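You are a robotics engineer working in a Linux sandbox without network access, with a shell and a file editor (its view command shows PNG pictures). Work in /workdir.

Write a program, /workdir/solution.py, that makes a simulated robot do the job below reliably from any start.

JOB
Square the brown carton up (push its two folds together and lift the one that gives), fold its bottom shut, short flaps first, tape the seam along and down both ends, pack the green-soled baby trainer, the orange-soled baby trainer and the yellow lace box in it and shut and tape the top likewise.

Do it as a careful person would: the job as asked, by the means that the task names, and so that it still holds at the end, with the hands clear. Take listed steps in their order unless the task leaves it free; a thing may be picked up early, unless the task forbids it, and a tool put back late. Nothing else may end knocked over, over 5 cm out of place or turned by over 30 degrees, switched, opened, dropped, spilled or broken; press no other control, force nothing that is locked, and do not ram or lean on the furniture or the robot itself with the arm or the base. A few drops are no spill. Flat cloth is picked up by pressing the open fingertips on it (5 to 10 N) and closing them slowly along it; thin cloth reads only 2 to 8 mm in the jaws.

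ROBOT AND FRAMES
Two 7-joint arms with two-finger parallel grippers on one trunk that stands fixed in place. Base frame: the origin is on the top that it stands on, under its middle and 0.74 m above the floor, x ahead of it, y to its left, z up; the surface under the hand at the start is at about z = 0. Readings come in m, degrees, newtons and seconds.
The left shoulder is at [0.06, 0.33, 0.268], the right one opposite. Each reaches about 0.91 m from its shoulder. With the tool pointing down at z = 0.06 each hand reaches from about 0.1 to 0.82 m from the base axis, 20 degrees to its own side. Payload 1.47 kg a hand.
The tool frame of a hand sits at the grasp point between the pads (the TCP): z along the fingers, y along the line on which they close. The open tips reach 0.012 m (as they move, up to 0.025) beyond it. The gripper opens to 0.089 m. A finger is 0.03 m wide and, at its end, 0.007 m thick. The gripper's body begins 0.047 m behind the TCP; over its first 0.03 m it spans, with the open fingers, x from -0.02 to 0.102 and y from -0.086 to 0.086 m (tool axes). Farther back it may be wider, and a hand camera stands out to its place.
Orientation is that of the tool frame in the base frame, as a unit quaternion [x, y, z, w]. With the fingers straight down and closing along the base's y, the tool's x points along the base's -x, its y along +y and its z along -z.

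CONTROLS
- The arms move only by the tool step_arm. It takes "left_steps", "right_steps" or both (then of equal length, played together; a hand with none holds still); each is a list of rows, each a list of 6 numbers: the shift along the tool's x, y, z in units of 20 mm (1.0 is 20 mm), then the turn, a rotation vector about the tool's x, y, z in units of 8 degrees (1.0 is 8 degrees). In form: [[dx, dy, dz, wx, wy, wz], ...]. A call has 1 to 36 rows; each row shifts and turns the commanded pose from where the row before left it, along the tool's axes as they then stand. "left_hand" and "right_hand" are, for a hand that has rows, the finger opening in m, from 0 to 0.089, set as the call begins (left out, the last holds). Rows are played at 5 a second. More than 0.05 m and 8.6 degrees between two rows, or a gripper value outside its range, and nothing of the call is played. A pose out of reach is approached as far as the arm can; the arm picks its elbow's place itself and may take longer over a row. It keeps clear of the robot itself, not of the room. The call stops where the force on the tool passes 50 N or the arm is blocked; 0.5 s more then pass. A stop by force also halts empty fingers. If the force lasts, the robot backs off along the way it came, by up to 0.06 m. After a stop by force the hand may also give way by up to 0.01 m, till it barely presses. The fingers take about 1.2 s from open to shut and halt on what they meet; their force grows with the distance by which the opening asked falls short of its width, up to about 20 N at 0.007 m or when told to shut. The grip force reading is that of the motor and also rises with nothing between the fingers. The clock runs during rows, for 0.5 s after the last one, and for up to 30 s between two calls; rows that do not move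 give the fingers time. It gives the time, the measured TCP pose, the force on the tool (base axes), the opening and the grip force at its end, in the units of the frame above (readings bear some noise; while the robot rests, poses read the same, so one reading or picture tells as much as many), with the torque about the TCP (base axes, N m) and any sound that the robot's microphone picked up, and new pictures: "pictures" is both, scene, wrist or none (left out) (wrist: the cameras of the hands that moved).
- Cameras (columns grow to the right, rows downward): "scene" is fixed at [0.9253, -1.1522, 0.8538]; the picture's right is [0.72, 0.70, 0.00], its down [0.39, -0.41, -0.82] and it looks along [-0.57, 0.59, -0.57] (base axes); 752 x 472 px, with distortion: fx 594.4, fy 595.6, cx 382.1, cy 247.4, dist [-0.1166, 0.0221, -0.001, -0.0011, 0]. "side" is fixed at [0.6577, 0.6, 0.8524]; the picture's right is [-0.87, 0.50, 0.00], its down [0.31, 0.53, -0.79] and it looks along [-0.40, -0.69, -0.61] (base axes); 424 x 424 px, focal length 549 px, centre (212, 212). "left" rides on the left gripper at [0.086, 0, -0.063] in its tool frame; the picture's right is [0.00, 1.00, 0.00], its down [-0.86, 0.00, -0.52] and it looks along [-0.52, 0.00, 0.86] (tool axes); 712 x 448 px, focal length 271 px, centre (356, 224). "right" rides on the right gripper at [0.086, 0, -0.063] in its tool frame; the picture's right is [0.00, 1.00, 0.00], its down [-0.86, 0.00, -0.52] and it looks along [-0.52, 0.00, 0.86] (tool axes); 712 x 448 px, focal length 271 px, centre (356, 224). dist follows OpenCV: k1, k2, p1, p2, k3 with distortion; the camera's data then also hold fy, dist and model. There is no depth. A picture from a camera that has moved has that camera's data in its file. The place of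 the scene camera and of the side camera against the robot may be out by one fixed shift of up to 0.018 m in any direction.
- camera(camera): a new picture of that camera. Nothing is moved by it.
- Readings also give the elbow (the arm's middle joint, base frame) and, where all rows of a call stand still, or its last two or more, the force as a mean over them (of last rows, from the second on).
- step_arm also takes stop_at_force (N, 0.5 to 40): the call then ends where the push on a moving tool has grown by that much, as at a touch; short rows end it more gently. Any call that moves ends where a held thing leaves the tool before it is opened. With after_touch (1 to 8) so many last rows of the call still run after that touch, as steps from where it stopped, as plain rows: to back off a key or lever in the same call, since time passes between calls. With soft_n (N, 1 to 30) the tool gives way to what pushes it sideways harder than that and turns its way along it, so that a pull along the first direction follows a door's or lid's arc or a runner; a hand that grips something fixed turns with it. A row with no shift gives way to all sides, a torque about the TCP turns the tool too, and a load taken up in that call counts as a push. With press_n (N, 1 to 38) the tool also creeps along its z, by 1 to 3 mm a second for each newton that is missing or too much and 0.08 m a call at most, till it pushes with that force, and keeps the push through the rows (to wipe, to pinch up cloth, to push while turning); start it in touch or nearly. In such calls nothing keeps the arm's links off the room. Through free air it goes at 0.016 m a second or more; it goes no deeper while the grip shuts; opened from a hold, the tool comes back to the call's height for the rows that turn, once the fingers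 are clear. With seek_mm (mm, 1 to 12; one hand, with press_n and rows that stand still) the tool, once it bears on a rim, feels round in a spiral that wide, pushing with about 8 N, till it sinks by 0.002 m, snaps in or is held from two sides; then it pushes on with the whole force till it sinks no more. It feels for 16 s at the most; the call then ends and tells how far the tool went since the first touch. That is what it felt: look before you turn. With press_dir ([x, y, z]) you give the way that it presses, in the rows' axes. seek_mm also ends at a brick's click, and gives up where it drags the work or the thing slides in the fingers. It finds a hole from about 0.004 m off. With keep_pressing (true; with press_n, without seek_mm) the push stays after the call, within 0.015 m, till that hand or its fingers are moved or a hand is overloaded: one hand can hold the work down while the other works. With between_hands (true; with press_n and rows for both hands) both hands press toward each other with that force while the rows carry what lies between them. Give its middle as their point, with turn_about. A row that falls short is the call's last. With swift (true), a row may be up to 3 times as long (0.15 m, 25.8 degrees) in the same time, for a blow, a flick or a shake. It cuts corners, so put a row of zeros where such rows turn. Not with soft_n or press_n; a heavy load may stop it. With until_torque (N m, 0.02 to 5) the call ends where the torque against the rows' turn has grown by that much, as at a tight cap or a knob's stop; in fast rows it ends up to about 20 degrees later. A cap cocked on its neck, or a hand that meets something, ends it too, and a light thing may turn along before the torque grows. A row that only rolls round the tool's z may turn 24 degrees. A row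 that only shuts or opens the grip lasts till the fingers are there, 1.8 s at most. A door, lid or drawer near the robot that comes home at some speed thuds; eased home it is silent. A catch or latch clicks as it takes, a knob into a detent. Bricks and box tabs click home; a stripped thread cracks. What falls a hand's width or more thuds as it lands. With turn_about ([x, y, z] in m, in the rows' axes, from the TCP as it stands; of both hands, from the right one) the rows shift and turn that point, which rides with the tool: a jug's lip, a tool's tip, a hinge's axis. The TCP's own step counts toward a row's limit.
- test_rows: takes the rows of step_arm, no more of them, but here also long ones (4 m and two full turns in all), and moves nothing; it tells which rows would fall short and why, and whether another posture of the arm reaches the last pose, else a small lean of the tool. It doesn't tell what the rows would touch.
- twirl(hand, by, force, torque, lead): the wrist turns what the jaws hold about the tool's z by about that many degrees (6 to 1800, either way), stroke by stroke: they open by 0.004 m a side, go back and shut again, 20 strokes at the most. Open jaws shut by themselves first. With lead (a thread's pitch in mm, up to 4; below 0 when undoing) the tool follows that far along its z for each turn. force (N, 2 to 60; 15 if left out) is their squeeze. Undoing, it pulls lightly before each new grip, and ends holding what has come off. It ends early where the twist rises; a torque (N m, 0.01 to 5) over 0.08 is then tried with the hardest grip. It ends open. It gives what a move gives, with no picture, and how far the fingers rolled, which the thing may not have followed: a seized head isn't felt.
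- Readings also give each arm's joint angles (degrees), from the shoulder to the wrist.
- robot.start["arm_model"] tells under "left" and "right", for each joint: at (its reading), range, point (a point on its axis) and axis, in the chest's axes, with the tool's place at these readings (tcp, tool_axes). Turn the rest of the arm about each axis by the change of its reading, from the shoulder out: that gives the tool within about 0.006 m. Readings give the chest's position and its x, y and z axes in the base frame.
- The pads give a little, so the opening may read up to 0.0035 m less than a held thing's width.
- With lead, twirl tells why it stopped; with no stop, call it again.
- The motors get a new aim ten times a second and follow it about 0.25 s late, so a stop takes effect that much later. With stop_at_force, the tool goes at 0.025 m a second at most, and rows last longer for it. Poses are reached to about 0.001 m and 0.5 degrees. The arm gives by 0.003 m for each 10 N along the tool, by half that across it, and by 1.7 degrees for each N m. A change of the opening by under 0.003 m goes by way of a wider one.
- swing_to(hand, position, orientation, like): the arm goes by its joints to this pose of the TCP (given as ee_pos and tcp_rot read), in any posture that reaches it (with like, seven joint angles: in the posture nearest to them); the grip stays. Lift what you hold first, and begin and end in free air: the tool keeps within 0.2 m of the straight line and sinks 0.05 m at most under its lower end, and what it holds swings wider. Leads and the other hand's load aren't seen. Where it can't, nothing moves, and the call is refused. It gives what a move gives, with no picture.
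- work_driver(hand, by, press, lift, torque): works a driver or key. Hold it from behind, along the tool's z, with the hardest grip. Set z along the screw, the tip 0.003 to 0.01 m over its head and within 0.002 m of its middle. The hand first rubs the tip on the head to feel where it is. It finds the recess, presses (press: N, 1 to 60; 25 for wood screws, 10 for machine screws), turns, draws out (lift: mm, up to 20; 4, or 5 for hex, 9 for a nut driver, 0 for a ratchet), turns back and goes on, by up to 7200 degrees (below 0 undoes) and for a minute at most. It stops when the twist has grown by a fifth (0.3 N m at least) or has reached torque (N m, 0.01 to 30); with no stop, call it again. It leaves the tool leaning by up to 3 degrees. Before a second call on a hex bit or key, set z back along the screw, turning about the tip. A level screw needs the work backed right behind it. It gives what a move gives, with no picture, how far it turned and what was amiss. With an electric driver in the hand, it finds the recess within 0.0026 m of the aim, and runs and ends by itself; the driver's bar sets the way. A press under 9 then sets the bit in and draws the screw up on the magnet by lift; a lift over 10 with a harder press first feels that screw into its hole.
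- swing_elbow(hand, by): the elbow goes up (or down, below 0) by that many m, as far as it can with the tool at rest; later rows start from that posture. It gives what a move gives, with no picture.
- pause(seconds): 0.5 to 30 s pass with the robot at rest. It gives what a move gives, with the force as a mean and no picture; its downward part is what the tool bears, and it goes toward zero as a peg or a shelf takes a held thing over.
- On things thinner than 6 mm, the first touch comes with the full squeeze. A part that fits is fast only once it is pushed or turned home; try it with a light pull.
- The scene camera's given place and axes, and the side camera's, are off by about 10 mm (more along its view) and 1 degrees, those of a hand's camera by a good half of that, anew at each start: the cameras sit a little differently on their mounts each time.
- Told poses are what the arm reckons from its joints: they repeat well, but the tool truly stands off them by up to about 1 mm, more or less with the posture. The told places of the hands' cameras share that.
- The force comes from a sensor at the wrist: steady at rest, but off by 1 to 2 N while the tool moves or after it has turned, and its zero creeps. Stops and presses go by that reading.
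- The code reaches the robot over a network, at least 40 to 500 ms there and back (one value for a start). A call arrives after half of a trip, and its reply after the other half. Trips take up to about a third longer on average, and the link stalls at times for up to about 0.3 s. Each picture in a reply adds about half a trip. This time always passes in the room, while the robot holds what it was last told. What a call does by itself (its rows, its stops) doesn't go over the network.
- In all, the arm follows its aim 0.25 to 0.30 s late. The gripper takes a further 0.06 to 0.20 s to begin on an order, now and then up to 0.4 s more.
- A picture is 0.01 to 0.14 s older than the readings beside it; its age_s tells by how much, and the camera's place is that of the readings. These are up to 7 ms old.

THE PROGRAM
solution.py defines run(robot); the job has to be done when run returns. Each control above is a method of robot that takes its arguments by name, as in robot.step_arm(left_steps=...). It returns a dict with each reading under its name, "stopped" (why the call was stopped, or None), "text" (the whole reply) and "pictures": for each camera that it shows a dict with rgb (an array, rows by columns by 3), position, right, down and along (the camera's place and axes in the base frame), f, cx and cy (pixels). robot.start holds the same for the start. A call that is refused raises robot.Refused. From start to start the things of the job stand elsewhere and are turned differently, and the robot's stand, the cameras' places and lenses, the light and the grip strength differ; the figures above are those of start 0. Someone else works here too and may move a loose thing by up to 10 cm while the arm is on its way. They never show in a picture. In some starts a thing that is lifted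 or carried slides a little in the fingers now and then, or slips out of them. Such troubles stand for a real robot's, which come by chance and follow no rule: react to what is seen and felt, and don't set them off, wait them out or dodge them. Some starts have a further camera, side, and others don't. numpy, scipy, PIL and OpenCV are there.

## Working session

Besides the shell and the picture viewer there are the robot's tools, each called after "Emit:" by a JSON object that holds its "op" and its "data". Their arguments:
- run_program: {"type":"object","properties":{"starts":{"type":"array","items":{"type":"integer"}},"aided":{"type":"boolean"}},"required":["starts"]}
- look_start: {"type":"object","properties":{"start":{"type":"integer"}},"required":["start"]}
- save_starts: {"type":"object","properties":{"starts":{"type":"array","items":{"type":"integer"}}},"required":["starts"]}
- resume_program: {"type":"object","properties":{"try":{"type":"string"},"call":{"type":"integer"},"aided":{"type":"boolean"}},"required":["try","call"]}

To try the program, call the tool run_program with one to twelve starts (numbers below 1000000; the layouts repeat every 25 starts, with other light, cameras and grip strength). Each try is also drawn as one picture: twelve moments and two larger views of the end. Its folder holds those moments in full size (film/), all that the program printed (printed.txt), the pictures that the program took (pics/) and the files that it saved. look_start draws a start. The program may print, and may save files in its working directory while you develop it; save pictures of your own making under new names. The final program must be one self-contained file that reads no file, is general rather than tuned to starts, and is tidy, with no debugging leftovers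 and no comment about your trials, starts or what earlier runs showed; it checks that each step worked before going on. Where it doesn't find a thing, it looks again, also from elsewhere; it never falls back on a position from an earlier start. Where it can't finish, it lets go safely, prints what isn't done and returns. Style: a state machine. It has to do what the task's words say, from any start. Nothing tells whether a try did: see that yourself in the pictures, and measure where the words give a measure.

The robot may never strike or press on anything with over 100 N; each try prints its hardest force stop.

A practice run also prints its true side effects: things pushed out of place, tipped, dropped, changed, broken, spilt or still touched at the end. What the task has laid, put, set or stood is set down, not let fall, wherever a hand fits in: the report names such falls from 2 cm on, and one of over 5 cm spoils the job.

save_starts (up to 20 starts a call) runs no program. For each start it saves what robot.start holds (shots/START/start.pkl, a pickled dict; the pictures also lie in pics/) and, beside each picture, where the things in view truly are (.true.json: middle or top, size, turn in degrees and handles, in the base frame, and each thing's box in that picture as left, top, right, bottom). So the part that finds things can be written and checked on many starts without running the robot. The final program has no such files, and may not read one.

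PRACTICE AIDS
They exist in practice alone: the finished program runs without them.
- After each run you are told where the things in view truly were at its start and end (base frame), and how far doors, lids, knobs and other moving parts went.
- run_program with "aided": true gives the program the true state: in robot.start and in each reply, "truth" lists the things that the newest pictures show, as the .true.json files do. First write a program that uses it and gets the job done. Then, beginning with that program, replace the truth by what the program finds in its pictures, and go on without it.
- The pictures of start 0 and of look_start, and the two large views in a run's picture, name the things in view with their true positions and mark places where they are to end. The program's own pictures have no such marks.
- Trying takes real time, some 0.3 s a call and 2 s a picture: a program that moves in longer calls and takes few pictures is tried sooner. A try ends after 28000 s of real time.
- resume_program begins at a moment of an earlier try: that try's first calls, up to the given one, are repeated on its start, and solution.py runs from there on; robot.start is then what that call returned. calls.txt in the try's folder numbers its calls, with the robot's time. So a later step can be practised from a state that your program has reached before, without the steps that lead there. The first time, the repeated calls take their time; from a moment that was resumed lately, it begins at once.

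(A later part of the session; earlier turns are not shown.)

```bash
cd /workdir && cat src/d2_eyes.py
```

```text
# ---------------------------------------------------------------- looking

HAND_CAMERA = shift(0.086, 0, -0.063) @ turn(Y, -31.16) @ turn(Z, 90)
POLE_BALLS = np.array(chain(0, 0.018, (0, 0, 0.03), (0, 0, 0.7)))[:, 1:]
TABLE, MAP_CELL = ((-0.1, 0.55), (-0.8, 0.45)), 0.01
ALL_YAWS = np.arange(0, 360, 6)
OVER_OPEN_TOP = shift(0, 0.01, 0.23) @ down(-90) @ turn(Y, 10)

# Viewpoints: where the camera is, what it looks at, and the heading of the picture's top.
SURVEY = {LEFT: [((0.40, 0.25, 0.46), (0.22, 0.22, 0), 0), ((0.26, 0.04, 0.46), (0.24, 0.1, 0), -80),
                 ((0.17, 0.08, 0.48), (0.3, 0.05, 0), -160), ((0.36, 0.05, 0.50), (0.15, -0.05, 0), 0)],
          RIGHT: [((0.40, -0.25, 0.46), (0.22, -0.22, 0), 0), ((0.26, -0.04, 0.46), (0.24, -0.1, 0), 80),
                  ((0.17, -0.12, 0.48), (0.33, -0.15, 0), 160), ((0.3, -0.62, 0.46), (0.18, -0.58, 0), -40)]}
WIDER_SURVEY = {LEFT: [((0.42, 0.36, 0.42), (0.3, 0.34, 0), 0), ((0.14, 0.09, 0.42), (0.04, 0.18, 0), -50)],
                RIGHT: [((0.42, -0.45, 0.42), (0.32, -0.45, 0), 0), ((0.03, -0.66, 0.46), (0.02, -0.55, 0), -90),
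                        ((0.42, -0.7, 0.44), (0.34, -0.68, 0), -30), ((0.14, -0.09, 0.42), (0.04, -0.18, 0), 50),
                        ((0.2, -0.12, 0.44), (-0.06, -0.2, 0), 25)]}


def viewing(eye, target, heading):
    """The pose of the tool for a viewpoint."""
    along = np.subtract(target, eye) / norm(np.subtract(target, eye))
    right = np.cross(along, (cos(heading), sin(heading), 0))
    T = shift(eye)
    T[:3, :3] = np.column_stack([right / norm(right), np.cross(along, right / norm(right)), along])
    return T @ inv(HAND_CAMERA)


def around(T, distance, angle):
    """The area and the yaws of the poses near T."""
    return T[:2, 3:] + [-distance, distance], yaw_of(T) + np.arange(-angle, angle + 1, 6)


class Eyes:
    """Finds things with the hands' cameras, and keeps their places and the rig's obstacles up to date."""

    def __init__(self, rig):
        self.rig = rig
        self.mounts, self.greys = dict.fromkeys(HANDS, BASE), dict.fromkeys(HANDS, PLAIN_GREY)
        self.places, self.tumbles = {}, {}
        self.stance, self.flaps = FLAT, None
        self.bare_map = False

    def view(self, hand):
        rig = self.rig
        picture = rig.robot.camera(camera=hand)['pictures'][hand]
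        arms = [rig.arms[arm].balls(rig.joints(arm), finger_balls(rig.width(arm))) for arm in HANDS]
        balls = np.vstack([POLE_BALLS, *(np.c_[centres[0], radii] for centres, radii in arms)])
        return View(hand, picture, balls, self.mounts[hand], self.greys[hand])

    def tour(self, viewpoints):
        rig, views = self.rig, []
        for hand in HANDS:
            rig.rest(OTHER[hand])
            for viewpoint in viewpoints[hand]:
                rig.ready({hand: [viewing(*viewpoint)]})
                views.append(self.view(hand))
        return views

    def survey(self, names):
        """Looks the table over for the named things, and learns from the pictures how the cameras see."""
        rig = self.rig
        if not self.places:
            rig.obstacles[LEAFLET] = [Block(BASE, (0.15, 1), (-1, 1), (0, 0.28)), Block(BASE, (-1, -0.15), (-1, 1), (0, 0.28))]
        views = [self.view(hand) for hand in HANDS]
        for viewpoints in (SURVEY, WIDER_SURVEY):
            views += self.tour(viewpoints)
            pairs = match_features(views)
            self.mounts = calibrate(pairs)
            self.greys = {hand: table_grey([view for view in views if view.hand == hand]) for hand in HANDS}
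            for view in views:
                view.adjust(self.mounts[view.hand], self.greys[view.hand])
            names = [name for name in names if not self.find_anywhere(name, views)]
            leaflet = find_leaflet(pairs, self.mounts)
            if leaflet is not None:
                self.note(LEAFLET, leaflet)
            if LEAFLET in self.places and not names:
                break
        if LEAFLET not in self.places:
            rig.obstacles[LEAFLET] = rig.obstacles[LEAFLET][-1:]
        self.map_table(views)
        if names:
            raise Trouble(f'the {names[0]} is nowhere to be seen')

    def map_table(self, views):
        """Marks where table has been seen with nothing on it but things of the job."""
        cells = np.stack(np.meshgrid(*(np.arange(*span, MAP_CELL) for span in TABLE), 0, indexing='ij'), -1)[:, :, 0]
        self.bare_map |= np.nan_to_num(share_of(views, 'grey', cells)) > 0.25
        for name in (*GOODS, GUN, CARTON):
            for block in self.rig.obstacles.get(name, ()):
                self.bare_map |= block.distance(cells) < (0.035 if name == GUN else 0.012)

    def bare(self, points):
        cells = (points[:, :2] - np.array(TABLE)[:, 0]) / MAP_CELL
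        return map_coordinates(self.bare_map, cells.T, order=0).all()

    def attitude(self, name):
        return tumbled(name, self.tumbles[name]) if name in self.tumbles else BASE

    def note(self, name, place):
        self.places[name] = place
        self.rig.obstacles[name] = carton_blocks(place, self.stance) if name == CARTON else blocks_of(name, place @ self.attitude(name))

    def expect(self, stance, flaps=None, place=None):
        """Takes on what the hands have done to the carton; flaps are the angles of the short and the long ones."""
        self.stance, self.flaps = stance, flaps
        self.note(CARTON, self.places[CARTON] if place is None else place)

    def looks_of(self, name):
        if name == CARTON:
            return carton_looks(self.stance, self.flaps)
        return LOOKS[name, self.tumbles[name]] if name in self.tumbles else LOOKS[name]

    def find(self, name, views, area, yaws):
        """Notes where the views show a thing; returns how well it fits there, or 0 if they do not show it."""
        squared = name == CARTON and self.stance != FLAT
        for view in views:
            view.screens = [] if squared or self.stance == FLAT else self.rig.obstacles[CARTON]
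        fit, place, _ = locate(views, self.looks_of(name), area, yaws, [self.places[name]] if squared else [])
        if fit < 0.45:
            return 0
        if name == CARTON and name not in self.places:
            place = facing_sheet(views, place)
        elif name == CARTON and gap(place, self.places[name])[1] > 90:
            place = place @ on_table(0, 0 if squared else -WIDTH, 180)
        self.note(name, place)
        return fit

    def find_anywhere(self, name, views):
        """As find, for a thing that may be anywhere on the table and may have fallen over."""
        self.tumbles.pop(name, None)
        fit = self.find(name, views, TABLE, ALL_YAWS)
        if fit < 0.75 and name in TUMBLES:
            fallen_fit, place, tumble = locate_fallen(views, name, TABLE, ALL_YAWS)
            if fallen_fit > max(fit, 0.45):
                fit, self.tumbles[name] = fallen_fit, tumble
                self.note(name, place)
        return fit

    def spot(self, name, hand):
        """Measures, from where the hand is, a thing that ought to be about where it was."""
        if not self.find(name, [self.view(hand)], *around(self.places[name], 0.03, 18)):
            raise Trouble(f'the {name} is not where it was')
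        return self.places[name]

    def lies_still(self, name, hand):
        """Whether a thing right under the hand lies where it was measured."""
        view, place, looks = self.view(hand), self.places[name], self.looks_of(name)
        core = footprint(name, place, -0.01)
        covered = view.read(view.edge_distance(next(iter(looks.parts()))), core)[view.sees(core)] < 0
        return covered.sum() >= 0.72 * len(covered) and gap(fit_outline([view], looks, place)[1], place)[0] < 0.023

    def in_hand(self, name, hand, hold):
        """How a thing is held now that it may have slid or turned between the pads; None if it is not seen."""
        pads, tool = turn(X, 90), self.rig.pose(hand)
        parts = {colour: [apply(inv(hold @ pads), part) for part in group] for colour, group in LOOKS[name].parts().items()}
        fit, place, _ = fit_outline([self.view(hand)], Looks([], lambda: parts), tool @ pads)
        return hold @ pads @ inv(place) @ tool if fit > 0.4 else None

    def inspect_carton(self):
        """Measures the carton from above both its ends; returns the views and how well it fits them."""
        self.rig.ready(both(lambda hand: [edge_on(hand, (0.255, 0.115 * SIDE[hand] - 0.035, 0.35), 12)]))
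        self.rig.grip(both(lambda hand: OPEN))
        views = [self.view(hand) for hand in HANDS]
        return views, self.find(CARTON, views, *around(self.places[CARTON], 0.13, 36))

    def carton(self):
        if not self.inspect_carton()[1]:
            raise Trouble('the carton is not where it was')
        return self.places[CARTON]

    def confirm(self, stance, flaps=None, place=None):
        """Checks that the carton is as the hands should have left it. If it is not, it is taken to be as before."""
        before = self.stance, self.flaps
        self.expect(stance, flaps, place)
        views, fit = self.inspect_carton()
        place = self.places[CARTON]
        if stance == before[0]:
            tips = [apply(raised(place, HEIGHT[stance]), FLAP_TIPS[k]) for k in range(4) if flaps[k % 2]]
            unchanged = any(np.nanmin(share_of(views, 'card', points), initial=1) > 0.9 for points in tips)
        else:
            unchanged = locate(views, carton_looks(*before), *around(place, 0.13, 36), [place])[0] > fit
        if unchanged:
            self.expect(*before)
            raise Trouble('a flap still stands up' if stance == before[0] else f'the carton is still {before[0]}')

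    def seam_taped(self):
        """Whether the carton is redder on the seam, and down both ends, than beside it."""
        views, fit = self.inspect_carton()
        top = raised(self.places[CARTON], HEIGHT[self.stance])

        def redness(view, run, aside):
            """The tint at a run from the middle, measured along the tape's way, this far to both sides."""
            x, run, _ = corners((np.add.outer((-aside, aside), (-0.004, 0, 0.004)).ravel(), run + np.array([-0.004, 0, 0.004]), [0])).T
            points = apply(top, np.c_[x, SIDE[view.hand] * np.minimum(run, END), np.minimum(END - run, 0)])
            return np.median(view.read((view.rgb[..., 0] + 1.0) / (view.rgb[..., 1] + 1.0), points))

        return fit and all(redness(view, run, 0.011) > 1.045 * redness(view, run, 0.04)
                           for view in views for run in (0.01, 0.03, 0.05, 0.07, 0.09, END + 0.022, END + 0.037))

    def in_carton(self, name):
        floor = self.places[CARTON]
        self.rig.ready_alone(LEFT, [floor @ OVER_OPEN_TOP])
        views = [self.view(LEFT)]
        return any(search(views, LOOKS[key].marks, *around(floor, 0.07, 180)) for key in (name, *((name, tumble) for tumble in TUMBLES[name])))
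```

```bash
cd /workdir && for r in 065 066 071; do for d in runs/${r}_*; do echo -n "$(basename $d):$(grep -c '^== place_sheet' $d/log.txt) "; done; done; echo; cat runs/06[056]_*/log.txt runs/071_*/log.txt | grep -iE "see carton" | awk '{s=$3; if(s=="on")s="side"; for(i=1;i<=NF;i++) if($i ~ /^q[0-9]/) print s, substr($i,2)}' | sort -k1,1 -k2,2n | awk '{a[$1]=a[$1]" "$2; n[$1]++} END{for(k in a){print k, n[k], substr(a[k],1,110)}}'
```

```text
065_start10:2 065_start11:2 065_start14:2 065_start18:3 065_start20:2 065_start21:6 065_start22:6 065_start23:3 065_start24:3 065_start4:4 065_start6:2 065_start8:4 066_start21:2 066_start23:4 066_start26:6 066_start27:3 066_start28:3 066_start30:5 066_start34:3 066_start37:3 066_start40:15 066_start41:7 066_start8:3 071_start0:20 071_start16:0 071_start17:20 071_start22:0 071_start3:0 071_start6:0 071_start9:0 
side 28  0.51 0.54 0.60 0.77 0.78 0.78 0.80 0.81 0.81 0.82 0.82 0.82 0.83 0.83 0.84 0.85 0.85 0.85 0.86 0.87 0.88 0.88
flat 288  0.38 0.39 0.48 0.50 0.58 0.77 0.80 0.80 0.81 0.81 0.81 0.83 0.83 0.83 0.83 0.84 0.84 0.85 0.85 0.85 0.85 0.85
inverted 271  0.60 0.61 0.67 0.67 0.68 0.68 0.68 0.68 0.68 0.69 0.69 0.69 0.70 0.70 0.70 0.70 0.70 0.70 0.70 0.70 0.70 0.71
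upright 301  0.11 0.12 0.12 0.12 0.13 0.14 0.15 0.16 0.16 0.17 0.18 0.26 0.32 0.75 0.78 0.78 0.80 0.80 0.80 0.80 0.81 0.81
lying 32  0.77 0.78 0.78 0.80 0.80 0.82 0.82 0.83 0.85 0.86 0.87 0.88 0.88 0.89 0.89 0.89 0.89 0.90 0.90 0.91 0.91 0.91
```

```bash
cd /workdir && sed -n 1,75p runs/071_start0/log.txt | cut -c1-170
```

```text
== survey t=0 call 0
    see carton flat 218,-284 -168 n2 q0.81 e 0,0,0  
    see tape g  19,149 -179 n1 q0.99 e 1,-3,0  
    see lace b  251,-602 173 n1 q0.97 e 1,-1,1  
    see orange  209,-503 25 n1 q0.87 e 1,-1,1  
    SEE green-  -9,-636 145 n1 q0.87 e -2,1,3  
    plan tour 5.3 mut 352 | r 139,67,156,138,-33,91,30 o/r 136,46 lim 19
    plan tour 5.5 mut 381 | r -26,-73,-27,136,-41,100,40 o/r 129,10 lim 43
    see leaflet -306,479,-113
== clear_bench t=58 call 37
== clear_bench t=58 call 37
  38 st l 309,352,358 F 1,0,-1 w0 | r 120,-152,378 F 0,-0,-0 w0 | 
EXC ['clear_bench', 'set_aside', 'draw_out', 'shove_clear', 'slide'] no hand gets at the orange-soled trainer
== back_off t=74 call 38
== free_hands t=74 call 38
== weigh_up t=74 call 38
== survey t=74 call 38
    see carton flat 218,-286 -168 n2 q0.81 e 1,2,0  
    see tape g  20,149 -179 n1 q0.99 e 0,-3,0  
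    see lace b  251,-601 -8 n1 q0.98 e 1,0,0  
    see orange  209,-502 25 n1 q0.87 e 2,1,1  
    see green-  -8,-634 144 n1 q0.84 e -1,-2,2  
    see leaflet 5,8,0
== clear_bench t=100 call 58
  59 st r 246,-585,375 F 0,0,-0 w66 | 
  62 st r 199,-507,145 F 0,-0,-0 w66 | 
    see orange  211,-503 24 n1 q0.77 e 3,-1,-0  
  64 st r 200,-507,86 F -0,0,0 w66 | 
    see still orange True q0.59 d0 a1 e 3,-1,-0
  66 st r 200,-507,45 F -0,-0,0 w66 | 
    see still orange True q0.40 d2 a4 e 3,-1,-0
  68 st r 200,-508,45 F 0,0,0 w40 | 
  69 st r 200,-507,145 F 0,-0,-1 w40 | 
    held orang pick -3,2,-1 w40.3
  78 st r 258,280,144 F 0,0,-1 w40 | 
    held orang lower -4,1,-1 w40.0
  80 st r 258,280,55 F 0,0,-1 w40 | 
  81 st r 258,280,45 F 0,-0,0 w40 |  touch
  82 st r 258,280,45 F 0,-0,-0 w66 | 
  83 st r 259,280,144 F 0,-0,0 w66 | 
    see orange  270,281 -0 n1 q0.82 e 4,-1,-0  
  85 st r 259,280,144 F -0,-0,-0 w66 | 
== clear_bench t=153 call 85
  90 st r 2,-640,144 F -0,-0,0 w66 | 
    see green-  -10,-633 140 n1 q0.82 e 1,-2,-2  
  92 st r -0,-640,86 F -0,0,0 w66 | 
    see still green- True q0.68 d3 a3 e 1,-2,-2
  94 st r -0,-640,44 F 0,-0,-0 w66 | 
    see still green- True q0.56 d2 a3 e 1,-2,-2
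  96 st r -0,-640,44 F 0,-0,0 w41 | 
  97 st r -0,-641,145 F -0,-0,-1 w41 | 
    held green pick -2,1,-1 w40.8
  101 st r 54,-735,144 F -0,0,-1 w41 | 
    held green lower -2,1,-0 w40.8
  103 st r 54,-734,55 F 0,0,-1 w41 | 
  104 st r 54,-735,44 F 0,-0,0 w41 |  touch
  105 st r 54,-735,44 F 0,0,-0 w66 | 
  106 st r 54,-735,144 F 0,-0,-0 w66 | 
    see green-  42,-735 176 n1 q0.73 e 2,0,-0  
  108 st r 54,-734,144 F 0,0,-0 w66 | 
== clear_bench t=187 call 108
  111 st r 251,-601,128 F -0,-0,0 w66 | 
    see lace b  250,-601 -7 n1 q1.00 e -0,-0,1  
  113 st r 250,-600,70 F 0,0,0 w66 | 
    see still lace b True q1.00 d0 a0 e -0,-0,1
  115 st r 250,-601,28 F 0,0,0 w66 | 
    see still lace b True q0.71 d0 a0 e -0,-0,1
  117 st r 250,-601,28 F -0,0,0 w39 | 
  118 st r 250,-601,128 F 0,0,-0 w37 |  heard: thud
    HELD lace  pick -1,1,-100 w37.2
    plan lay_down 6.1 mut 36 | r 72,67,21,32,-34,81,85 o/r 148,26 lim 35
  120 sw r 251,-601,128 F 1,0,0 w0 |  stopped (right hand): the held thing left the tool; the commanded pose is now the measured one off 10,-8,-1,139,-13,48,88 got -22,-1
EXC ['clear_bench', 'set_aside', 'carry', 'lay_down', 'ready_alone', 'ready', '<genexpr>', 'travel', '<genexpr>', 'swing', 'swing'] the right arm was stopped on its way
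== back_off t=207 call 120
  121 st r 252,-604,260 F 0,0,0 w0 | 
```

```bash
cd /workdir && sed -n 150,476p src/b_arm.py
```

```text
    def __init__(self, robot):
        self.robot = robot
        self.reply = robot.start
        self.arms = {hand: Arm(SIDE[hand]) for hand in HANDS}
        self.aim = {hand: self.pose(hand) for hand in HANDS}
        self.load = {hand: NO_BALLS for hand in HANDS}
        self.obstacles = {'table': [TABLE_TOP], 'mast': MAST, 'fence': FENCE}
        self.dead_ends = collections.defaultdict(list)
        self.sounds = []

    # readings

    def pose(self, hand):
        T = shift(self.reply[hand + '_ee_pos'])
        T[:3, :3] = Rotation.from_quat(self.reply[hand + '_tcp_rot']).as_matrix()
        return T

    def joints(self, hand):
        return np.array(self.reply[hand + '_joint angles'], float)

    def force(self, hand):
        return np.array(self.reply[hand + '_ft_force'], float)

    def width(self, hand):
        return self.reply[hand + '_width']

    # planning

    def balls(self, hand, Q):
        return self.arms[hand].balls(Q, np.vstack([finger_balls(self.width(hand)), self.load[hand]]))

    def clearance(self, hand, Q, touching=None):
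        """For each posture the arm's distance from itself and from the room.

        With touching, the obstacles it names do not count, nor do the fingers and their load.
        """
        arm = self.arms[hand]
        centres, radii = self.balls(hand, Q)
        i, j = arm.pairs
        own = (norm(centres[:, i] - centres[:, j], axis=2) - radii[i] - radii[j]).min(1)
        moving = slice(np.count_nonzero(arm.link == 0), len(radii) if touching is None else len(arm.link))
        blocks = [b for name, group in self.obstacles.items() if name not in (touching or ()) for b in group]
        room = np.min([(b.distance(centres[:, moving]) - radii[moving]).min(1) for b in blocks], axis=0)
        trunk, held = slice(np.count_nonzero(arm.link <= 4)), slice(len(arm.link), None)
        return own, np.minimum(room, ball_gap(centres[:, trunk], radii[trunk], centres[:, held], radii[held]))

    def spacing(self, hand, Q):
        """For each posture the arm's distance from the other arm as it stands."""
        return ball_gap(*self.balls(hand, Q), *self.balls(OTHER[hand], self.joints(OTHER[hand])))

    def tracks(self, hand, path, alone):
        """The joint tracks by which the arm can follow a path, with their strain, the easiest first.

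        An arm is reluctant to turn its wrist over, and if it works alone, to turn its shoulder round.
        """
        arm = self.arms[hand]
        starts = arm.postures(path[0])
        for posture in self.dead_ends[hand]:
            starts = starts[np.abs(starts - posture).max(1) > 40]
        if not len(starts):
            return []
        Q, miss = arm.follow(starts, path)
        jump = np.abs(np.diff(Q, axis=1, prepend=Q[:, :1])).max((1, 2))
        strain = (shortfall(arm.spare_travel(Q).min(1), 22, 6) + (jump / 25) ** 2 + 1000 * (miss > 0.01)
                  + ((Q[:, :, [1, 2, 4]] / [90, 200, 200]) ** 2).sum(2).mean(1)
                  + (2 + 3 * alone) * (Q[:, 0, 5] < 0) + alone * ((Q[:, 0, [0, 2]] / 135) ** 4).sum(1)
                  + (((Q[:, 0] - self.joints(hand)) / [250, 250, 250, 250, 250, 250, 600]) ** 2).sum(1))
        Q = Q[:, spread(len(path), 40)]
        return [(strain[k], Q[k]) for k in np.argsort(strain) if strain[k] < TOO_AWKWARD]

    def plan(self, ways, touching=(), partner=None, limit=TOO_AWKWARD):
        """The cost and the joint tracks of the easiest manner to follow the ways; no tracks if all cost over the limit.

        With a way for one hand only, partner is the posture of the other arm.
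        """
        options = {hand: self.tracks(hand, path, len(ways) == 1) for hand, path in fill_in(ways, 0.03, 8).items()}
        for hand in set(HANDS) - set(ways):
            options[hand] = [(0, np.array([self.joints(hand) if partner is None else partner]))]

        @functools.cache
        def examine(hand, k):
            cost, Q = options[hand][k]
            if hand in ways:
                own, room = (d.min() for d in self.clearance(hand, Q, touching))
                cost += shortfall(own, 0.072, 0.006) + shortfall(room, 0.025, 0.007)
            return cost, self.balls(hand, Q)

        best = np.inf, None
        for (i, (left_strain, left)), (j, (right_strain, right)) in itertools.product(*(enumerate(options[hand]) for hand in HANDS)):
            if left_strain + right_strain < limit and examine(LEFT, i)[0] + right_strain < limit:
                cost = examine(LEFT, i)[0] + examine(RIGHT, j)[0]
                if cost < limit:
                    cost += shortfall(ball_gap(*examine(LEFT, i)[1], *examine(RIGHT, j)[1]).min(), 0.06, 0.011)
                if cost < limit:
                    best, limit = (cost, {LEFT: left, RIGHT: right}), cost
        return best

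    def choose(self, ways, touching=(), hands=HANDS, enough=EASY):
        """The first of the ways that one arm follows easily enough while the other gives room, or else
        the least awkward: (cost, hand, index)."""
        best = TOO_AWKWARD, None, None
        for (index, way), hand in itertools.product(enumerate(ways), hands):
            cost = self.plan({hand: way}, touching, giving_room(hand, way), 0.9 * best[0])[0]
            if cost < best[0]:
                best = cost, hand, index
            if cost < enough:
                break
        return best

    def route(self, hand, goal, attempt=0):
        """Postures through which the arm can swing to the goal, or None. Each attempt finds another way.

        Two trees of free swings grow from both ends till they meet. What the hand carries is
        not tipped about the line between the pads, on which it could turn.
        """
        arm, start = self.arms[hand], self.joints(hand)
        ends = np.array([start, goal])
        at_ends = np.array([*self.clearance(hand, ends), self.spacing(hand, ends)]) - 0.004
        random, berth = np.random.default_rng(attempt), (0, 0.012, 0, 0.025, 0.005)[attempt]
        lever = norm(self.load[hand][:, :3], axis=1).max(initial=0)
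        pitches, first, last = arm.pitch(ends), arm.tool(start), arm.tool(goal)

        def free(Q):
            away = np.abs(Q[:, None] - ends).max(2)
            needed = np.minimum((at_ends[:, None] + (0.0002 + berth / 40) * away).min(2), np.add([[0.05], [0.03], [0.06]], berth))
            distances = np.array([*self.clearance(hand, Q), self.spacing(hand, Q)])
            level = norm(arm.frames(Q)[0][:, 7, :2, 1], axis=1)
            tipped = level * (np.abs(arm.pitch(Q) - pitches.mean()) - np.ptp(pitches) / 2)
            return (distances > needed).all(0) & (tipped * lever < 2) & (arm.spare_travel(Q) > min(8, *arm.spare_travel(ends)) - 1)

        def advance(a, b):
            """b, if the arm gets there from a; else a posture well before it is blocked."""
            line = np.linspace(a, b, int(np.abs(a - b).max() / 3) + 2)
            for k in range(1, len(line), 12):
                blocked = np.flatnonzero(~free(line[k:k + 12]))
                if len(blocked):
                    return line[int(0.7 * (k + blocked[0] - 1))]
            return b

        def over_the_way(scatter, tree):
            """A posture that holds the tool over its straight way."""
            share = np.clip(random.uniform(-0.2, 1.2), 0, 1)
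            q = start + share * (goal - start) + random.normal(0, scatter, 7)
            T = blend(first, last, share)
            T[:3, 3] += random.uniform((-1, -1, 0), (1, 1, 2)) * scatter / 250
            yaw, lean = random.normal(0, scatter, 2)
            T[:3, :3] = (turn(Z, yaw / 2) @ turn(np.cross(Z, T[:3, 1]), lean) @ T)[:3, :3]
            return min(arm.postures(T), key=lambda option: norm(option - q), default=q)

        def wrist_high(scatter, tree):
            shares = np.clip(random.uniform(-0.5, 1.5, 2), 0, 1).repeat((4, 3))
            q = start + shares * (goal - start) + random.normal(0, scatter / 2, 7)
            q[[1, 3]] = q[1] * random.uniform(), random.uniform(50, 120)
            return q

        def near_the_tree(scatter, tree):
            return tree[random.integers(len(tree))][-1] + random.normal(0, 1.5 * scatter, 7) * random.integers(2, size=7)

        def grow(tree, target):
            branch = min(tree, key=lambda branch: norm((branch[-1] - target) * [1, 1, 1, 1, 0.6, 0.6, 0.3]))
            tree.append([*branch, advance(branch[-1], target)])
            return tree[-1] if (tree[-1][-1] != branch[-1]).any() else tree.pop()

        if at_ends[2, 1] < 0.01:
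            return None
        if attempt < 2 and advance(start, goal) is goal:
            return [goal]
        trees = [[start]], [[goal]]
        for k in range(700):
            sample = (over_the_way, wrist_high, near_the_tree)[0 if lever > 0.1 else k // 2 % 3]
            branch = grow(trees[k % 2], sample(random.uniform(5, min(25 + k / 4, 60)), trees[k % 2]))
            other = grow(trees[1 - k % 2], branch[-1])
            if other[-1] is branch[-1]:
                way, stops = (other + branch[::-1] if k % 2 else branch + other[::-1]), [start]
                while len(way) > 1:
                    beyond = range(len(way) - 1 - (len(stops) == 1), 1, -1)
                    way = way[next((i for i in beyond if advance(way[0], way[i]) is way[i]), 1):]
                    stops.append(way[0])
                return stops[1:]
        return None

    # motion

    def take_in(self, reply):
        self.reply = reply
        for line in reply['text'].splitlines():
            if line.startswith('heard:'):
                self.sounds += [word.strip() for word in line[6:].split(',')]

    def swing(self, hand, goal):
        """One straight move of the joints, in halves where the tool would stray far; returns whether it got there."""
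        arm, start = self.arms[hand], self.joints(hand)
        T = arm.tool(goal)
        places = arm.frames(np.linspace(start, goal, 9))[1][:, 7]
        strays = (norm(places - np.linspace(places[0], places[-1], 9), axis=1).max() > 0.14
                  or places[:, 2].min() < places[[0, -1], 2].min() - 0.03)
        if not strays:
            try:
                self.take_in(self.robot.swing_to(hand=hand, position=T[:3, 3].tolist(), like=goal.tolist(),
                                                 orientation=Rotation.from_matrix(T[:3, :3]).as_quat().tolist()))
            except self.robot.Refused:
                if np.abs(goal - start).max() < 15:
                    return False
            else:
                self.aim[hand] = self.pose(hand) if self.reply['stopped'] else T
                if self.reply['stopped']:
                    raise Trouble(f'the {hand} arm was stopped on its way')
                return self.stands_at(hand, goal)
        return self.swing(hand, (start + goal) / 2) and self.swing(hand, goal)

    def travel(self, hand, goal):
        for attempt in range(5):
            stops = self.route(hand, goal, attempt)
            if stops is None and attempt == 0:
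                break
            if stops is not None and all(self.swing(hand, q) for q in stops):
                return True
        return False

    def ready(self, ways, touching=()):
        """Brings each hand to the start of its way, in a posture that suits all of the way."""
        for _ in range(4):
            cost, tracks = self.plan(ways, touching)
            if cost > TOO_AWKWARD:
                break
            order = sorted(ways, key=lambda hand: -self.spacing(hand, tracks[hand][:1])[0])
            if len(ways) > 1 and self.route(order[0], tracks[order[0]][0]) is None:
                self.rest(order[1])
            if all(self.travel(hand, tracks[hand][0]) for hand in order):
                stuck = self.falling_short(ways)
                if not stuck:
                    return
            else:
                stuck = [hand for hand in order if not self.stands_at(hand, tracks[hand][0])]
            for hand in stuck[:1]:
                self.dead_ends[hand].append(tracks[hand][0])
        raise Trouble('the work is out of reach for the ' + ' and '.join(ways) + ' arm')

    def falling_short(self, ways):
        """The hands that, by the robot's own reckoning, would not get along their ways."""
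        paths = fill_in(ways, 0.06, 16)
        count = max(map(len, paths.values()))
        if count == 1:
            return []
        text = self.robot.test_rows(**{hand + '_steps': rows_along([path[k] for k in spread(count, 37)])
                                       for hand, path in paths.items()})['text']
        return [hand for hand in ways if hand + ' hand would fall short' in text]

    def stands_at(self, hand, posture):
        return np.abs(self.joints(hand) - posture).max() < 12

    def rest(self, hand, posture=REST):
        """Takes the hand up and out of the way, if need be after the other."""
        if not (self.stands_at(hand, posture) or self.travel(hand, posture)
                or self.travel(OTHER[hand], REST) and self.travel(hand, posture)):
            raise Trouble(f'the {hand} arm has no free way')

    def ready_alone(self, hand, way, touching=()):
        """As ready, for one hand, to which the other arm gives room."""
        if not self.stands_at(OTHER[hand], SHOULDER_BACK):
            self.rest(OTHER[hand], giving_room(hand, way))
        self.ready({hand: way}, touching)

    def move(self, ways, widths=None, step=0.025, angle=6.0, settle=0, **options):
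        """Takes the hands through their poses together; returns whether they got to the end."""
        paths = fill_in({hand: [self.aim[hand], *way] for hand, way in ways.items()}, step, angle)
        paths = {hand: path[1:] + path[-1:] * settle for hand, path in paths.items()}
        options.update({hand + '_hand': float(width) for hand, width in (widths or {}).items()})
        done = 0
        while done < max(map(len, paths.values())):
            for hand, path in paths.items():
                part = [self.aim[hand], *path[done:done + 36]]
                options[hand + '_steps'], self.aim[hand] = rows_along(part), part[-1]
            self.take_in(self.robot.step_arm(**options))
            stopped = self.reply['stopped'] or ''
            if not stopped and 'out of reach' not in self.reply['text']:
                done += 36
                continue
            self.aim.update({hand: self.pose(hand) for hand in (HANDS if stopped else ways)})
            # Fingers that come off card they pressed on are reported as if they had lost it.
            parted = re.search(r'row (\d+) \((\w+) hand\): the held thing left', stopped)
            if not parted or len(self.load[parted[2]]):
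                return False
            done += max(int(parted[1]) - 2, 0)
        return True

    def follow(self, ways, **options):
        """As move, for a motion that has to get to its end."""
        if not self.move(ways, **options):
            raise Trouble('a move of the ' + ' and '.join(ways) + ' hand was cut short')

    def grip(self, widths):
        widths = {hand: width for hand, width in widths.items() if abs(width - self.width(hand)) > 0.001}
        if widths:
            self.move({hand: [self.aim[hand]] for hand in widths}, widths, settle=1)

    def touch(self, hand, T, force):
        """Moves slowly toward T; returns whether the hand met something."""
        self.move({hand: [T]}, step=0.002, stop_at_force=force)
        return bool(self.reply['stopped'])


def giving_room(hand, way):
    """The posture in which the other arm leaves the hand room for its way."""
    return SHOULDER_BACK if min(SIDE[hand] * T[1, 3] for T in way) < -0.09 else REST


def rows_along(path):
    steps = [inv(a) @ b for a, b in zip(path, path[1:])]
    return [np.r_[T[:3, 3] / 0.02, rotation_vector(T) / 8].tolist() for T in steps]


def spread(count, most):
    """At most so many indices, spread evenly from the first to the last of count."""
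    return np.unique(np.linspace(0, count - 1, most).round().astype(int))


def ball_gap(centres_a, radii_a, centres_b, radii_b):
    """The least distance between two sets of balls, for each of a stack of such sets."""
    squares = ((centres_a ** 2).sum(2)[:, :, None] + (centres_b ** 2).sum(2)[:, None]
               - 2 * centres_a @ centres_b.transpose(0, 2, 1))
    return (np.sqrt(np.maximum(squares, 0)) - radii_a[:, None] - radii_b).min((1, 2))


def shortfall(value, wanted, scale):
    return (np.maximum(0, wanted - value) / scale) ** 2
```

```bash
cd /workdir && grep -n "^def \|^class " src/d1_sight.py && sed -n '/^def match_features/,$p' src/d1_sight.py && cat tmp/B.py && cat vis.py && ls runs/071_start0 runs/071_start17 | head -40 | tr '\n' ' '; grep -h "see leaflet" runs/06[56]*/log.txt runs/07*/log.txt | awk '{printf "%s ", $3}'
```

```text
15:class View:
85:def share_of(views, colour, points):
92:def search(views, marks, area, yaws):
114:def fit_outline(views, looks, start):
139:def crossing(view_a, rays_a, view_b, rays_b, mounts):
149:def match_features(views):
166:def calibrate(pairs):
178:def table_grey(views):
187:def find_leaflet(pairs, mounts):
207:def locate(views, looks, area, yaws, guesses=()):
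213:def locate_fallen(views, name, area, yaws):
225:def facing_sheet(views, sheet):
def match_features(views):
    """For each two views the rays to the features that both show."""
    found = []
    for view in views:
        keys, descriptors = cv2.SIFT_create(contrastThreshold=0.015).detectAndCompute(view.rgb, view.clear.astype(np.uint8))
        if len(keys) > 2:
            found.append((view, view.rays(np.array([key.pt for key in keys]) - 0.25), descriptors))
    pairs = []
    for (view_a, rays_a, seen_a), (view_b, rays_b, seen_b) in itertools.combinations(found, 2):
        matches = [m for m, n in cv2.BFMatcher().knnMatch(seen_a, seen_b, 2) if m.distance < 0.8 * n.distance]
        a, b = rays_a[[m.queryIdx for m in matches]], rays_b[[m.trainIdx for m in matches]]
        _, miss, sine = crossing(view_a, a, view_b, b, dict.fromkeys(HANDS, BASE))
        good = (np.abs(miss) < 14) & (sine > 0.12)
        pairs.append((view_a, a[good], view_b, b[good]))
    return pairs


def calibrate(pairs):
    """How each camera must be off its told place for the rays to the same features to meet."""
    def mounts(values):
        return {hand: shift(v[:3] * 0.005) @ turn(v[3:], 0.5) for hand, v in zip(HANDS, values.reshape(2, 6))}

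    values = np.zeros(12)
    for tolerance in (3, 1, 0.5):
        values = least_squares(lambda v: np.concatenate([crossing(*pair, mounts(v))[1] for pair in pairs] + [0.3 * v]),
                               values, loss='cauchy', f_scale=tolerance, xtol=1e-3).x
    return mounts(values)


def table_grey(views):
    pixels = np.vstack([cv2.blur(view.rgb, (5, 5))[view.clear][::7] for view in views]) + 1.0
    grey = PLAIN_GREY
    for tint in (1.4, 1.12, 1.08):
        ratios = pixels / grey
        grey = np.median(pixels[(ratios.max(1) < tint * ratios.min(1)) & (ratios.min(1) > 0.55)], axis=0)
    return grey


def find_leaflet(pairs, mounts):
    """The leaflet's pose, from the features that lie in a plane leaning as its face does; None if too few do."""
    points = np.vstack([p[(np.abs(miss) < 1) & (sine > 0.2)] for p, miss, sine in (crossing(*pair, mounts) for pair in pairs)])
    points = points[Block(BASE, (-0.5, 0.65), (-0.9, 0.45), (0.02, 0.28)).distance(points) < 0]
    face, heading = points[:0], 0
    for yaw in range(0, 360, 2):
        depths = points @ (turn(Z, yaw) @ turn(Y, LEAFLET_LEAN))[:3, 0]
        for in_plane in np.abs(depths - depths[::5, None]) < 0.005:
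            if in_plane.sum() > len(face):
                face, heading = points[in_plane], yaw
    if len(face) < 25:
        return None
    x, y, z = apply(turn(Z, -heading), face).T
    slope, offset = np.polyfit(y, x - z * sin(LEAFLET_LEAN) / cos(LEAFLET_LEAN), 1)
    middles = np.arange(y.min(), y.max(), 0.002)
    covered = (np.abs(y - middles[:, None]) < LEAFLET_WIDTH / 2).sum(1)
    middle = middles[covered >= covered.max() - 1].mean()
    return turn(Z, heading) @ on_table(offset + slope * middle, middle, -np.degrees(slope))


def locate(views, looks, area, yaws, guesses=()):
    """Where a thing is: (how well it fits, pose, further values of its shape)."""
    fits = [fit_outline(views, looks, start) for start in [*search(views, looks.marks, area, yaws), *guesses]]
    return max(fits, key=lambda fit: fit[0], default=(0, None, None))


def locate_fallen(views, name, area, yaws):
    """Where a thing lies fallen over: (how well it fits, pose, tumble). Its outline alone does not tell the sides apart."""
    def likelihood(option):
        fit, place, tumble = option
        shares = [np.nan_to_num(share_of(views, colour, apply(place, points))).mean() for colour, points in LOOKS[name, tumble].marks]
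        return fit * np.prod(shares)

    starts = [start for tumble in TUMBLES[name] for start in search(views, LOOKS[name, tumble].marks, area, yaws)]
    options = [(*fit_outline(views, LOOKS[name, tumble], start)[:2], tumble) for tumble in TUMBLES[name] for start in starts]
    return max(options, key=likelihood, default=(0, None, None))


def facing_sheet(views, sheet):
    """The flat carton's outline is the same either way round, but the slots between its upper flaps are not."""
    def slot_brightness(T):
        lines = [apply(T, corners(((-0.11, -0.09, -0.07, 0.07, 0.09, 0.11), [LENGTH / 2 - WIDTH + off], [0.01])))
                 for off in np.arange(-0.008, 0.009, 0.001)]
        return min(np.concatenate([view.read(view.hsv[..., 2], line)[view.sees(line)] for view in views] + [[1]]).mean() for line in lines)

    return min(sheet, sheet @ on_table(0, -WIDTH, 180), key=slot_brightness)
exec(open('fake.py').read())
s=[0,17][int(os.environ['P'])]; job=recall(f'070_start{s}','clear_bench'); job.eyes.note(LEAFLET,on_table(-.0885,-.23,180)); t=time.time()
print('#',s,go(job,os.environ.get('UNTIL','done')),f'{time.time()-t:.0f}s'); cv2.imwrite(f'tmp/p{s}.png',plot(job))
# offline vision helpers: from vis import *
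import glob, json, pickle, sys, time, os, builtins
for f in sorted(glob.glob('/workdir/src/*.py')): exec(compile(open(f).read(), f, 'exec'))
np.set_printoptions(precision=3, suppress=True, linewidth=200)
TRUE_NAME = {GREEN: 'green-soled baby trainer', ORANGE: 'orange-soled baby trainer', LACES: 'yellow lace box', GUN: 'red tape gun', CARTON: 'brown carton', LEAFLET: 'leaflet'}
def pic(p):
    c = {k: (np.array(v) if isinstance(v, list) else v) for k, v in json.load(open(p[:-4] + '.json')).items()}
    c['rgb'] = cv2.imread(p)[:, :, ::-1].copy(); return c
def truths(s):
    o = {}
    for f in glob.glob(f'/workdir/shots/{s % 25}/pics/*.true.json'):
        for t in json.load(open(f))['things']: o[t['name']] = t
    return o
def tplace(tr, name):
    t = tr[TRUE_NAME.get(name, name)]; T = on_table(*t['centre'][:2], t['yaw'])
    return T @ turn(Z, 90) if name in (GREEN, ORANGE, CARTON) else T @ turn(Z, 90) @ shift(-0.0965, 0, 0) if name == LEAFLET else T
def pproj(c, P):
    d = np.asarray(P) - c['position']; z = np.maximum(d @ c['along'], 1e-3); return np.stack([c['cx'] + c['f'] * (d @ c['right']) / z, c['cy'] + c['f'] * (d @ c['down']) / z], -1) - .5
def fmt(v, k=1, n=0): return ','.join(f'{x * k:.{n}f}' for x in v)
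def tile(ims, cols, out='/workdir/tmp/m.png', scale=1):
    ims = [cv2.resize(i, None, fx=scale, fy=scale, interpolation=cv2.INTER_AREA if scale < 1 else cv2.INTER_CUBIC) for i in ims]
    ims += [ims[0] * 0] * (-len(ims) % cols); cv2.imwrite(out, np.vstack([np.hstack(ims[i:i + cols]) for i in range(0, len(ims), cols)])[:, :, ::-1])
def ortho(c, T, xr, yr, res):
    x, y = np.meshgrid(np.arange(*xr, res), np.arange(yr[1], yr[0], -res)); uv = pproj(c, apply(T, np.stack([x, y, 0 * x], -1))).astype(np.float32)
    return cv2.remap(c['rgb'], uv[..., 0], uv[..., 1], cv2.INTER_CUBIC)
HC = shift(0.086, 0, -0.063) @ turn(Y, -31.16) @ turn(Z, 90)
def view(p, mounts=None, grey=None, width=OPEN):
    c = pic(p); h = LEFT if 'left' in p else RIGHT; T = shift(c['position']); T[:3, :3] = np.column_stack([c[a] for a in ('right', 'down', 'along')])
    fb = finger_balls(width); balls = np.vstack([np.c_[apply(T @ inv(HC), fb[:, :3]), fb[:, 3]]] + [np.array(chain(0, r, (x, y, .03), (x, y, z)))[:, 1:] for x, y, z, r in ((.06, .33, .3, .055), (.06, -.33, .3, .055), (0, 0, .7, .018))])
    return View(h, c, balls, mounts[h] if mounts else BASE, np.full(3, 160.) if grey is None else grey[h])
def grey_of(views):
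    px = np.vstack([cv2.blur(v.rgb, (5, 5))[v.clear][::7] for v in views]).astype(float) + 1; g = np.full(3, 160.)
    for lim in (1.4, 1.12, 1.08): r = px / g; g = np.median(px[(r.max(1) < lim * r.min(1)) & (r.min(1) > 0.55)], 0)
    return g
def err(T, R): E = inv(R) @ T; return f'{fmt(E[:2, 3], 1000, 1)} {yaw_of(E):.1f}'
def draw(v, parts, colour):
    im = v.rgb.copy(); im[~v.clear] //= 2; e = v.edge_distance(colour); im[np.abs(e) < .5] = (0, 0, 255)
    for u in v.pixels(v.outline(parts) @ np.vstack(parts)): cv2.circle(im, tuple(int(round(k)) for k in u), 1, (0, 255, 255), -1)
    return im
def survey_of(s):
    vs=[view(f) for f in sorted(glob.glob(f'/workdir/runs/034_start{s}/pics/*t.png'))]; pairs=match_features(vs); M=calibrate(pairs); G={h:grey_of([v for v in vs if v.hand==h]) for h in HANDS}
    for v in vs: v.adjust(M[v.hand],G[v.hand])
    return vs, json.load(open(f'/workdir/runs/034_start{s}/truth.json')), pairs, M, G
def calib(run):
    fs=[f for f in sorted(glob.glob(f'/workdir/runs/{run}/pics/*t.png'))][:10]; vs=[view(f) for f in fs]; pairs=match_features(vs); M=calibrate(pairs); G={h:table_grey([v for v in vs if v.hand==h]) for h in HANDS}
    for v in vs: v.adjust(M[v.hand],G[v.hand])
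    return vs,pairs,M,G
def seen(f):
    """views and record of one see_*.pkl"""
    m = pickle.load(open(f, 'rb')); fs = [p for p in sorted(glob.glob(os.path.dirname(f) + '/pics/*t.png')) if '/000_' not in p]; vs = []
    for r in m['views']:
        v = View(r['hand'], pic(fs[r['n'] - 1]), np.zeros((0, 4)), m['mounts'][r['hand']], m['greys'][r['hand']]); v.clear = np.unpackbits(r['clear']).reshape(v.clear.shape) > 0; vs.append(v)
    return vs, m
def crop(im, v, T, w=300, h=220):
    u = v.pixels(T[:3, 3] + .03 * Z); return cv2.getRectSubPix(im, (w, h), (float(u[0]), float(u[1])))
runs/071_start0: calls.txt film film.png log.txt mem_0000_survey.pkl mem_0037_clear_bench.pkl mem_0038_back_off.pkl mem_0038_free_hands.pkl mem_0038_survey.pkl mem_0038_weigh_up.pkl mem_0058_clear_bench.pkl mem_0085_clear_bench.pkl mem_0108_clear_bench.pkl mem_0120_back_off.pkl mem_0121_free_hands.pkl mem_0122_survey.pkl mem_0122_weigh_up.pkl mem_0144_clear_bench.pkl mem_0172_clear_bench.pkl mem_0172_lay_gun_ready.pkl mem_0190_ease_leaflet_back.pkl mem_0190_place_sheet.pkl mem_0205_place_sheet.pkl mem_0217_place_sheet.pkl mem_0229_place_sheet.pkl mem_0241_place_sheet.pkl mem_0253_place_sheet.pkl mem_0265_place_sheet.pkl mem_0277_place_sheet.pkl mem_0289_place_sheet.pkl mem_0301_place_sheet.pkl mem_0313_place_sheet.pkl mem_0325_place_sheet.pkl mem_0337_place_sheet.pkl mem_0349_place_sheet.pkl mem_0361_place_sheet.pkl mem_0373_place_sheet.pkl mem_0385_place_sheet.pkl mem_0397_place_sheet.pkl 4,-3,-0 12,-1,1 4,-4,0 6,5,0 5,2,0 4,-1,0 9,4,0 7,5,0 4,-4,-0 4,-6,0 5,-2,0 4,1,-0 4,-2,0 3,-1,-0 5,1,1 5,3,1 2,-0,0 5,-3,0 3,8,-0 5,1,0 7,-0,-0 4,7,0 5,-8,-0 3,-1,0 4,3,0 6,-3,-0 4,15,0 7,-1,-0 7,0,1 12,38,1 10,50,1 3,-3,0 6,25,0 8,32,0 5,-2,-0 8,-3,0 7,-3,0 10,-5,0 6,-6,0 9,23,-2 8,35,-0 8,13,-0 12,25,-1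 8,21,-1 13,43,-2 4,-1,0 3,-3,0 6,0,-0 5,6,0 4,2,0 4,2,0 2,-3,0 2,-0,-0 3,4,0 4,-1,0 4,3,0 3,3,-0 4,2,0 3,-3,-0 3,4,0 7,1,-1 6,4,-0 4,1,1 4,1,1 8,2,1 5,-2,-1 8,0,1 11,4,-0 10,6,-0 10,4,-0 11,3,-0 11,4,-0 10,5,-0 11,8,-0 5,1,0 5,10,0 7,-2,0 7,3,2 8,35,2 10,-5,0 11,2,1 12,33,0 7,2,0 11,40,2 10,20,1 10,-2,1 5,-3,0 None None -306,479,-113 5,8,0 -10,83,-1 5,-3,0 11,-4,0 8,-3,0 5,17,0 11,-4,-0 5,-3,0 6,-3,0 11,32,0 10,-3,-0 9,-1,0 7,-4,1 7,17,1 -336,242,-117 4,-16,-0 -0,-88,0 -40,-106,-42 6,-34,1 5,5,1 6,-4,1 6,2,1 3,-3,1 4,4,1 4,2,1 3,16,1 5,3,0 4,-5,1 4,6,1 5,-6,1 6,4,1 4,-9,1 9,-3,0 8,6,0 9,7,-0 7,-4,0 8,-4,0 9,6,-0 8,-1,-0 9,6,-0 8,-2,0 9,-1,-0 10,2,0 11,15,1 12,3,1 11,15,1 12,34,1 11,5,1 9,7,-1 8,1,-1 8,4,-1 7,2,-1 12,56,-0 9,13,-2 9,16,-2 9,12,-2 7,13,-2 6,-2,1 5,1,0 5,0,1 4,-5,1 5,3,0 5,4,0 5,6,1 6,4,0 7,-2,2 6,7,0 6,-0,2 5,-3,0 
```

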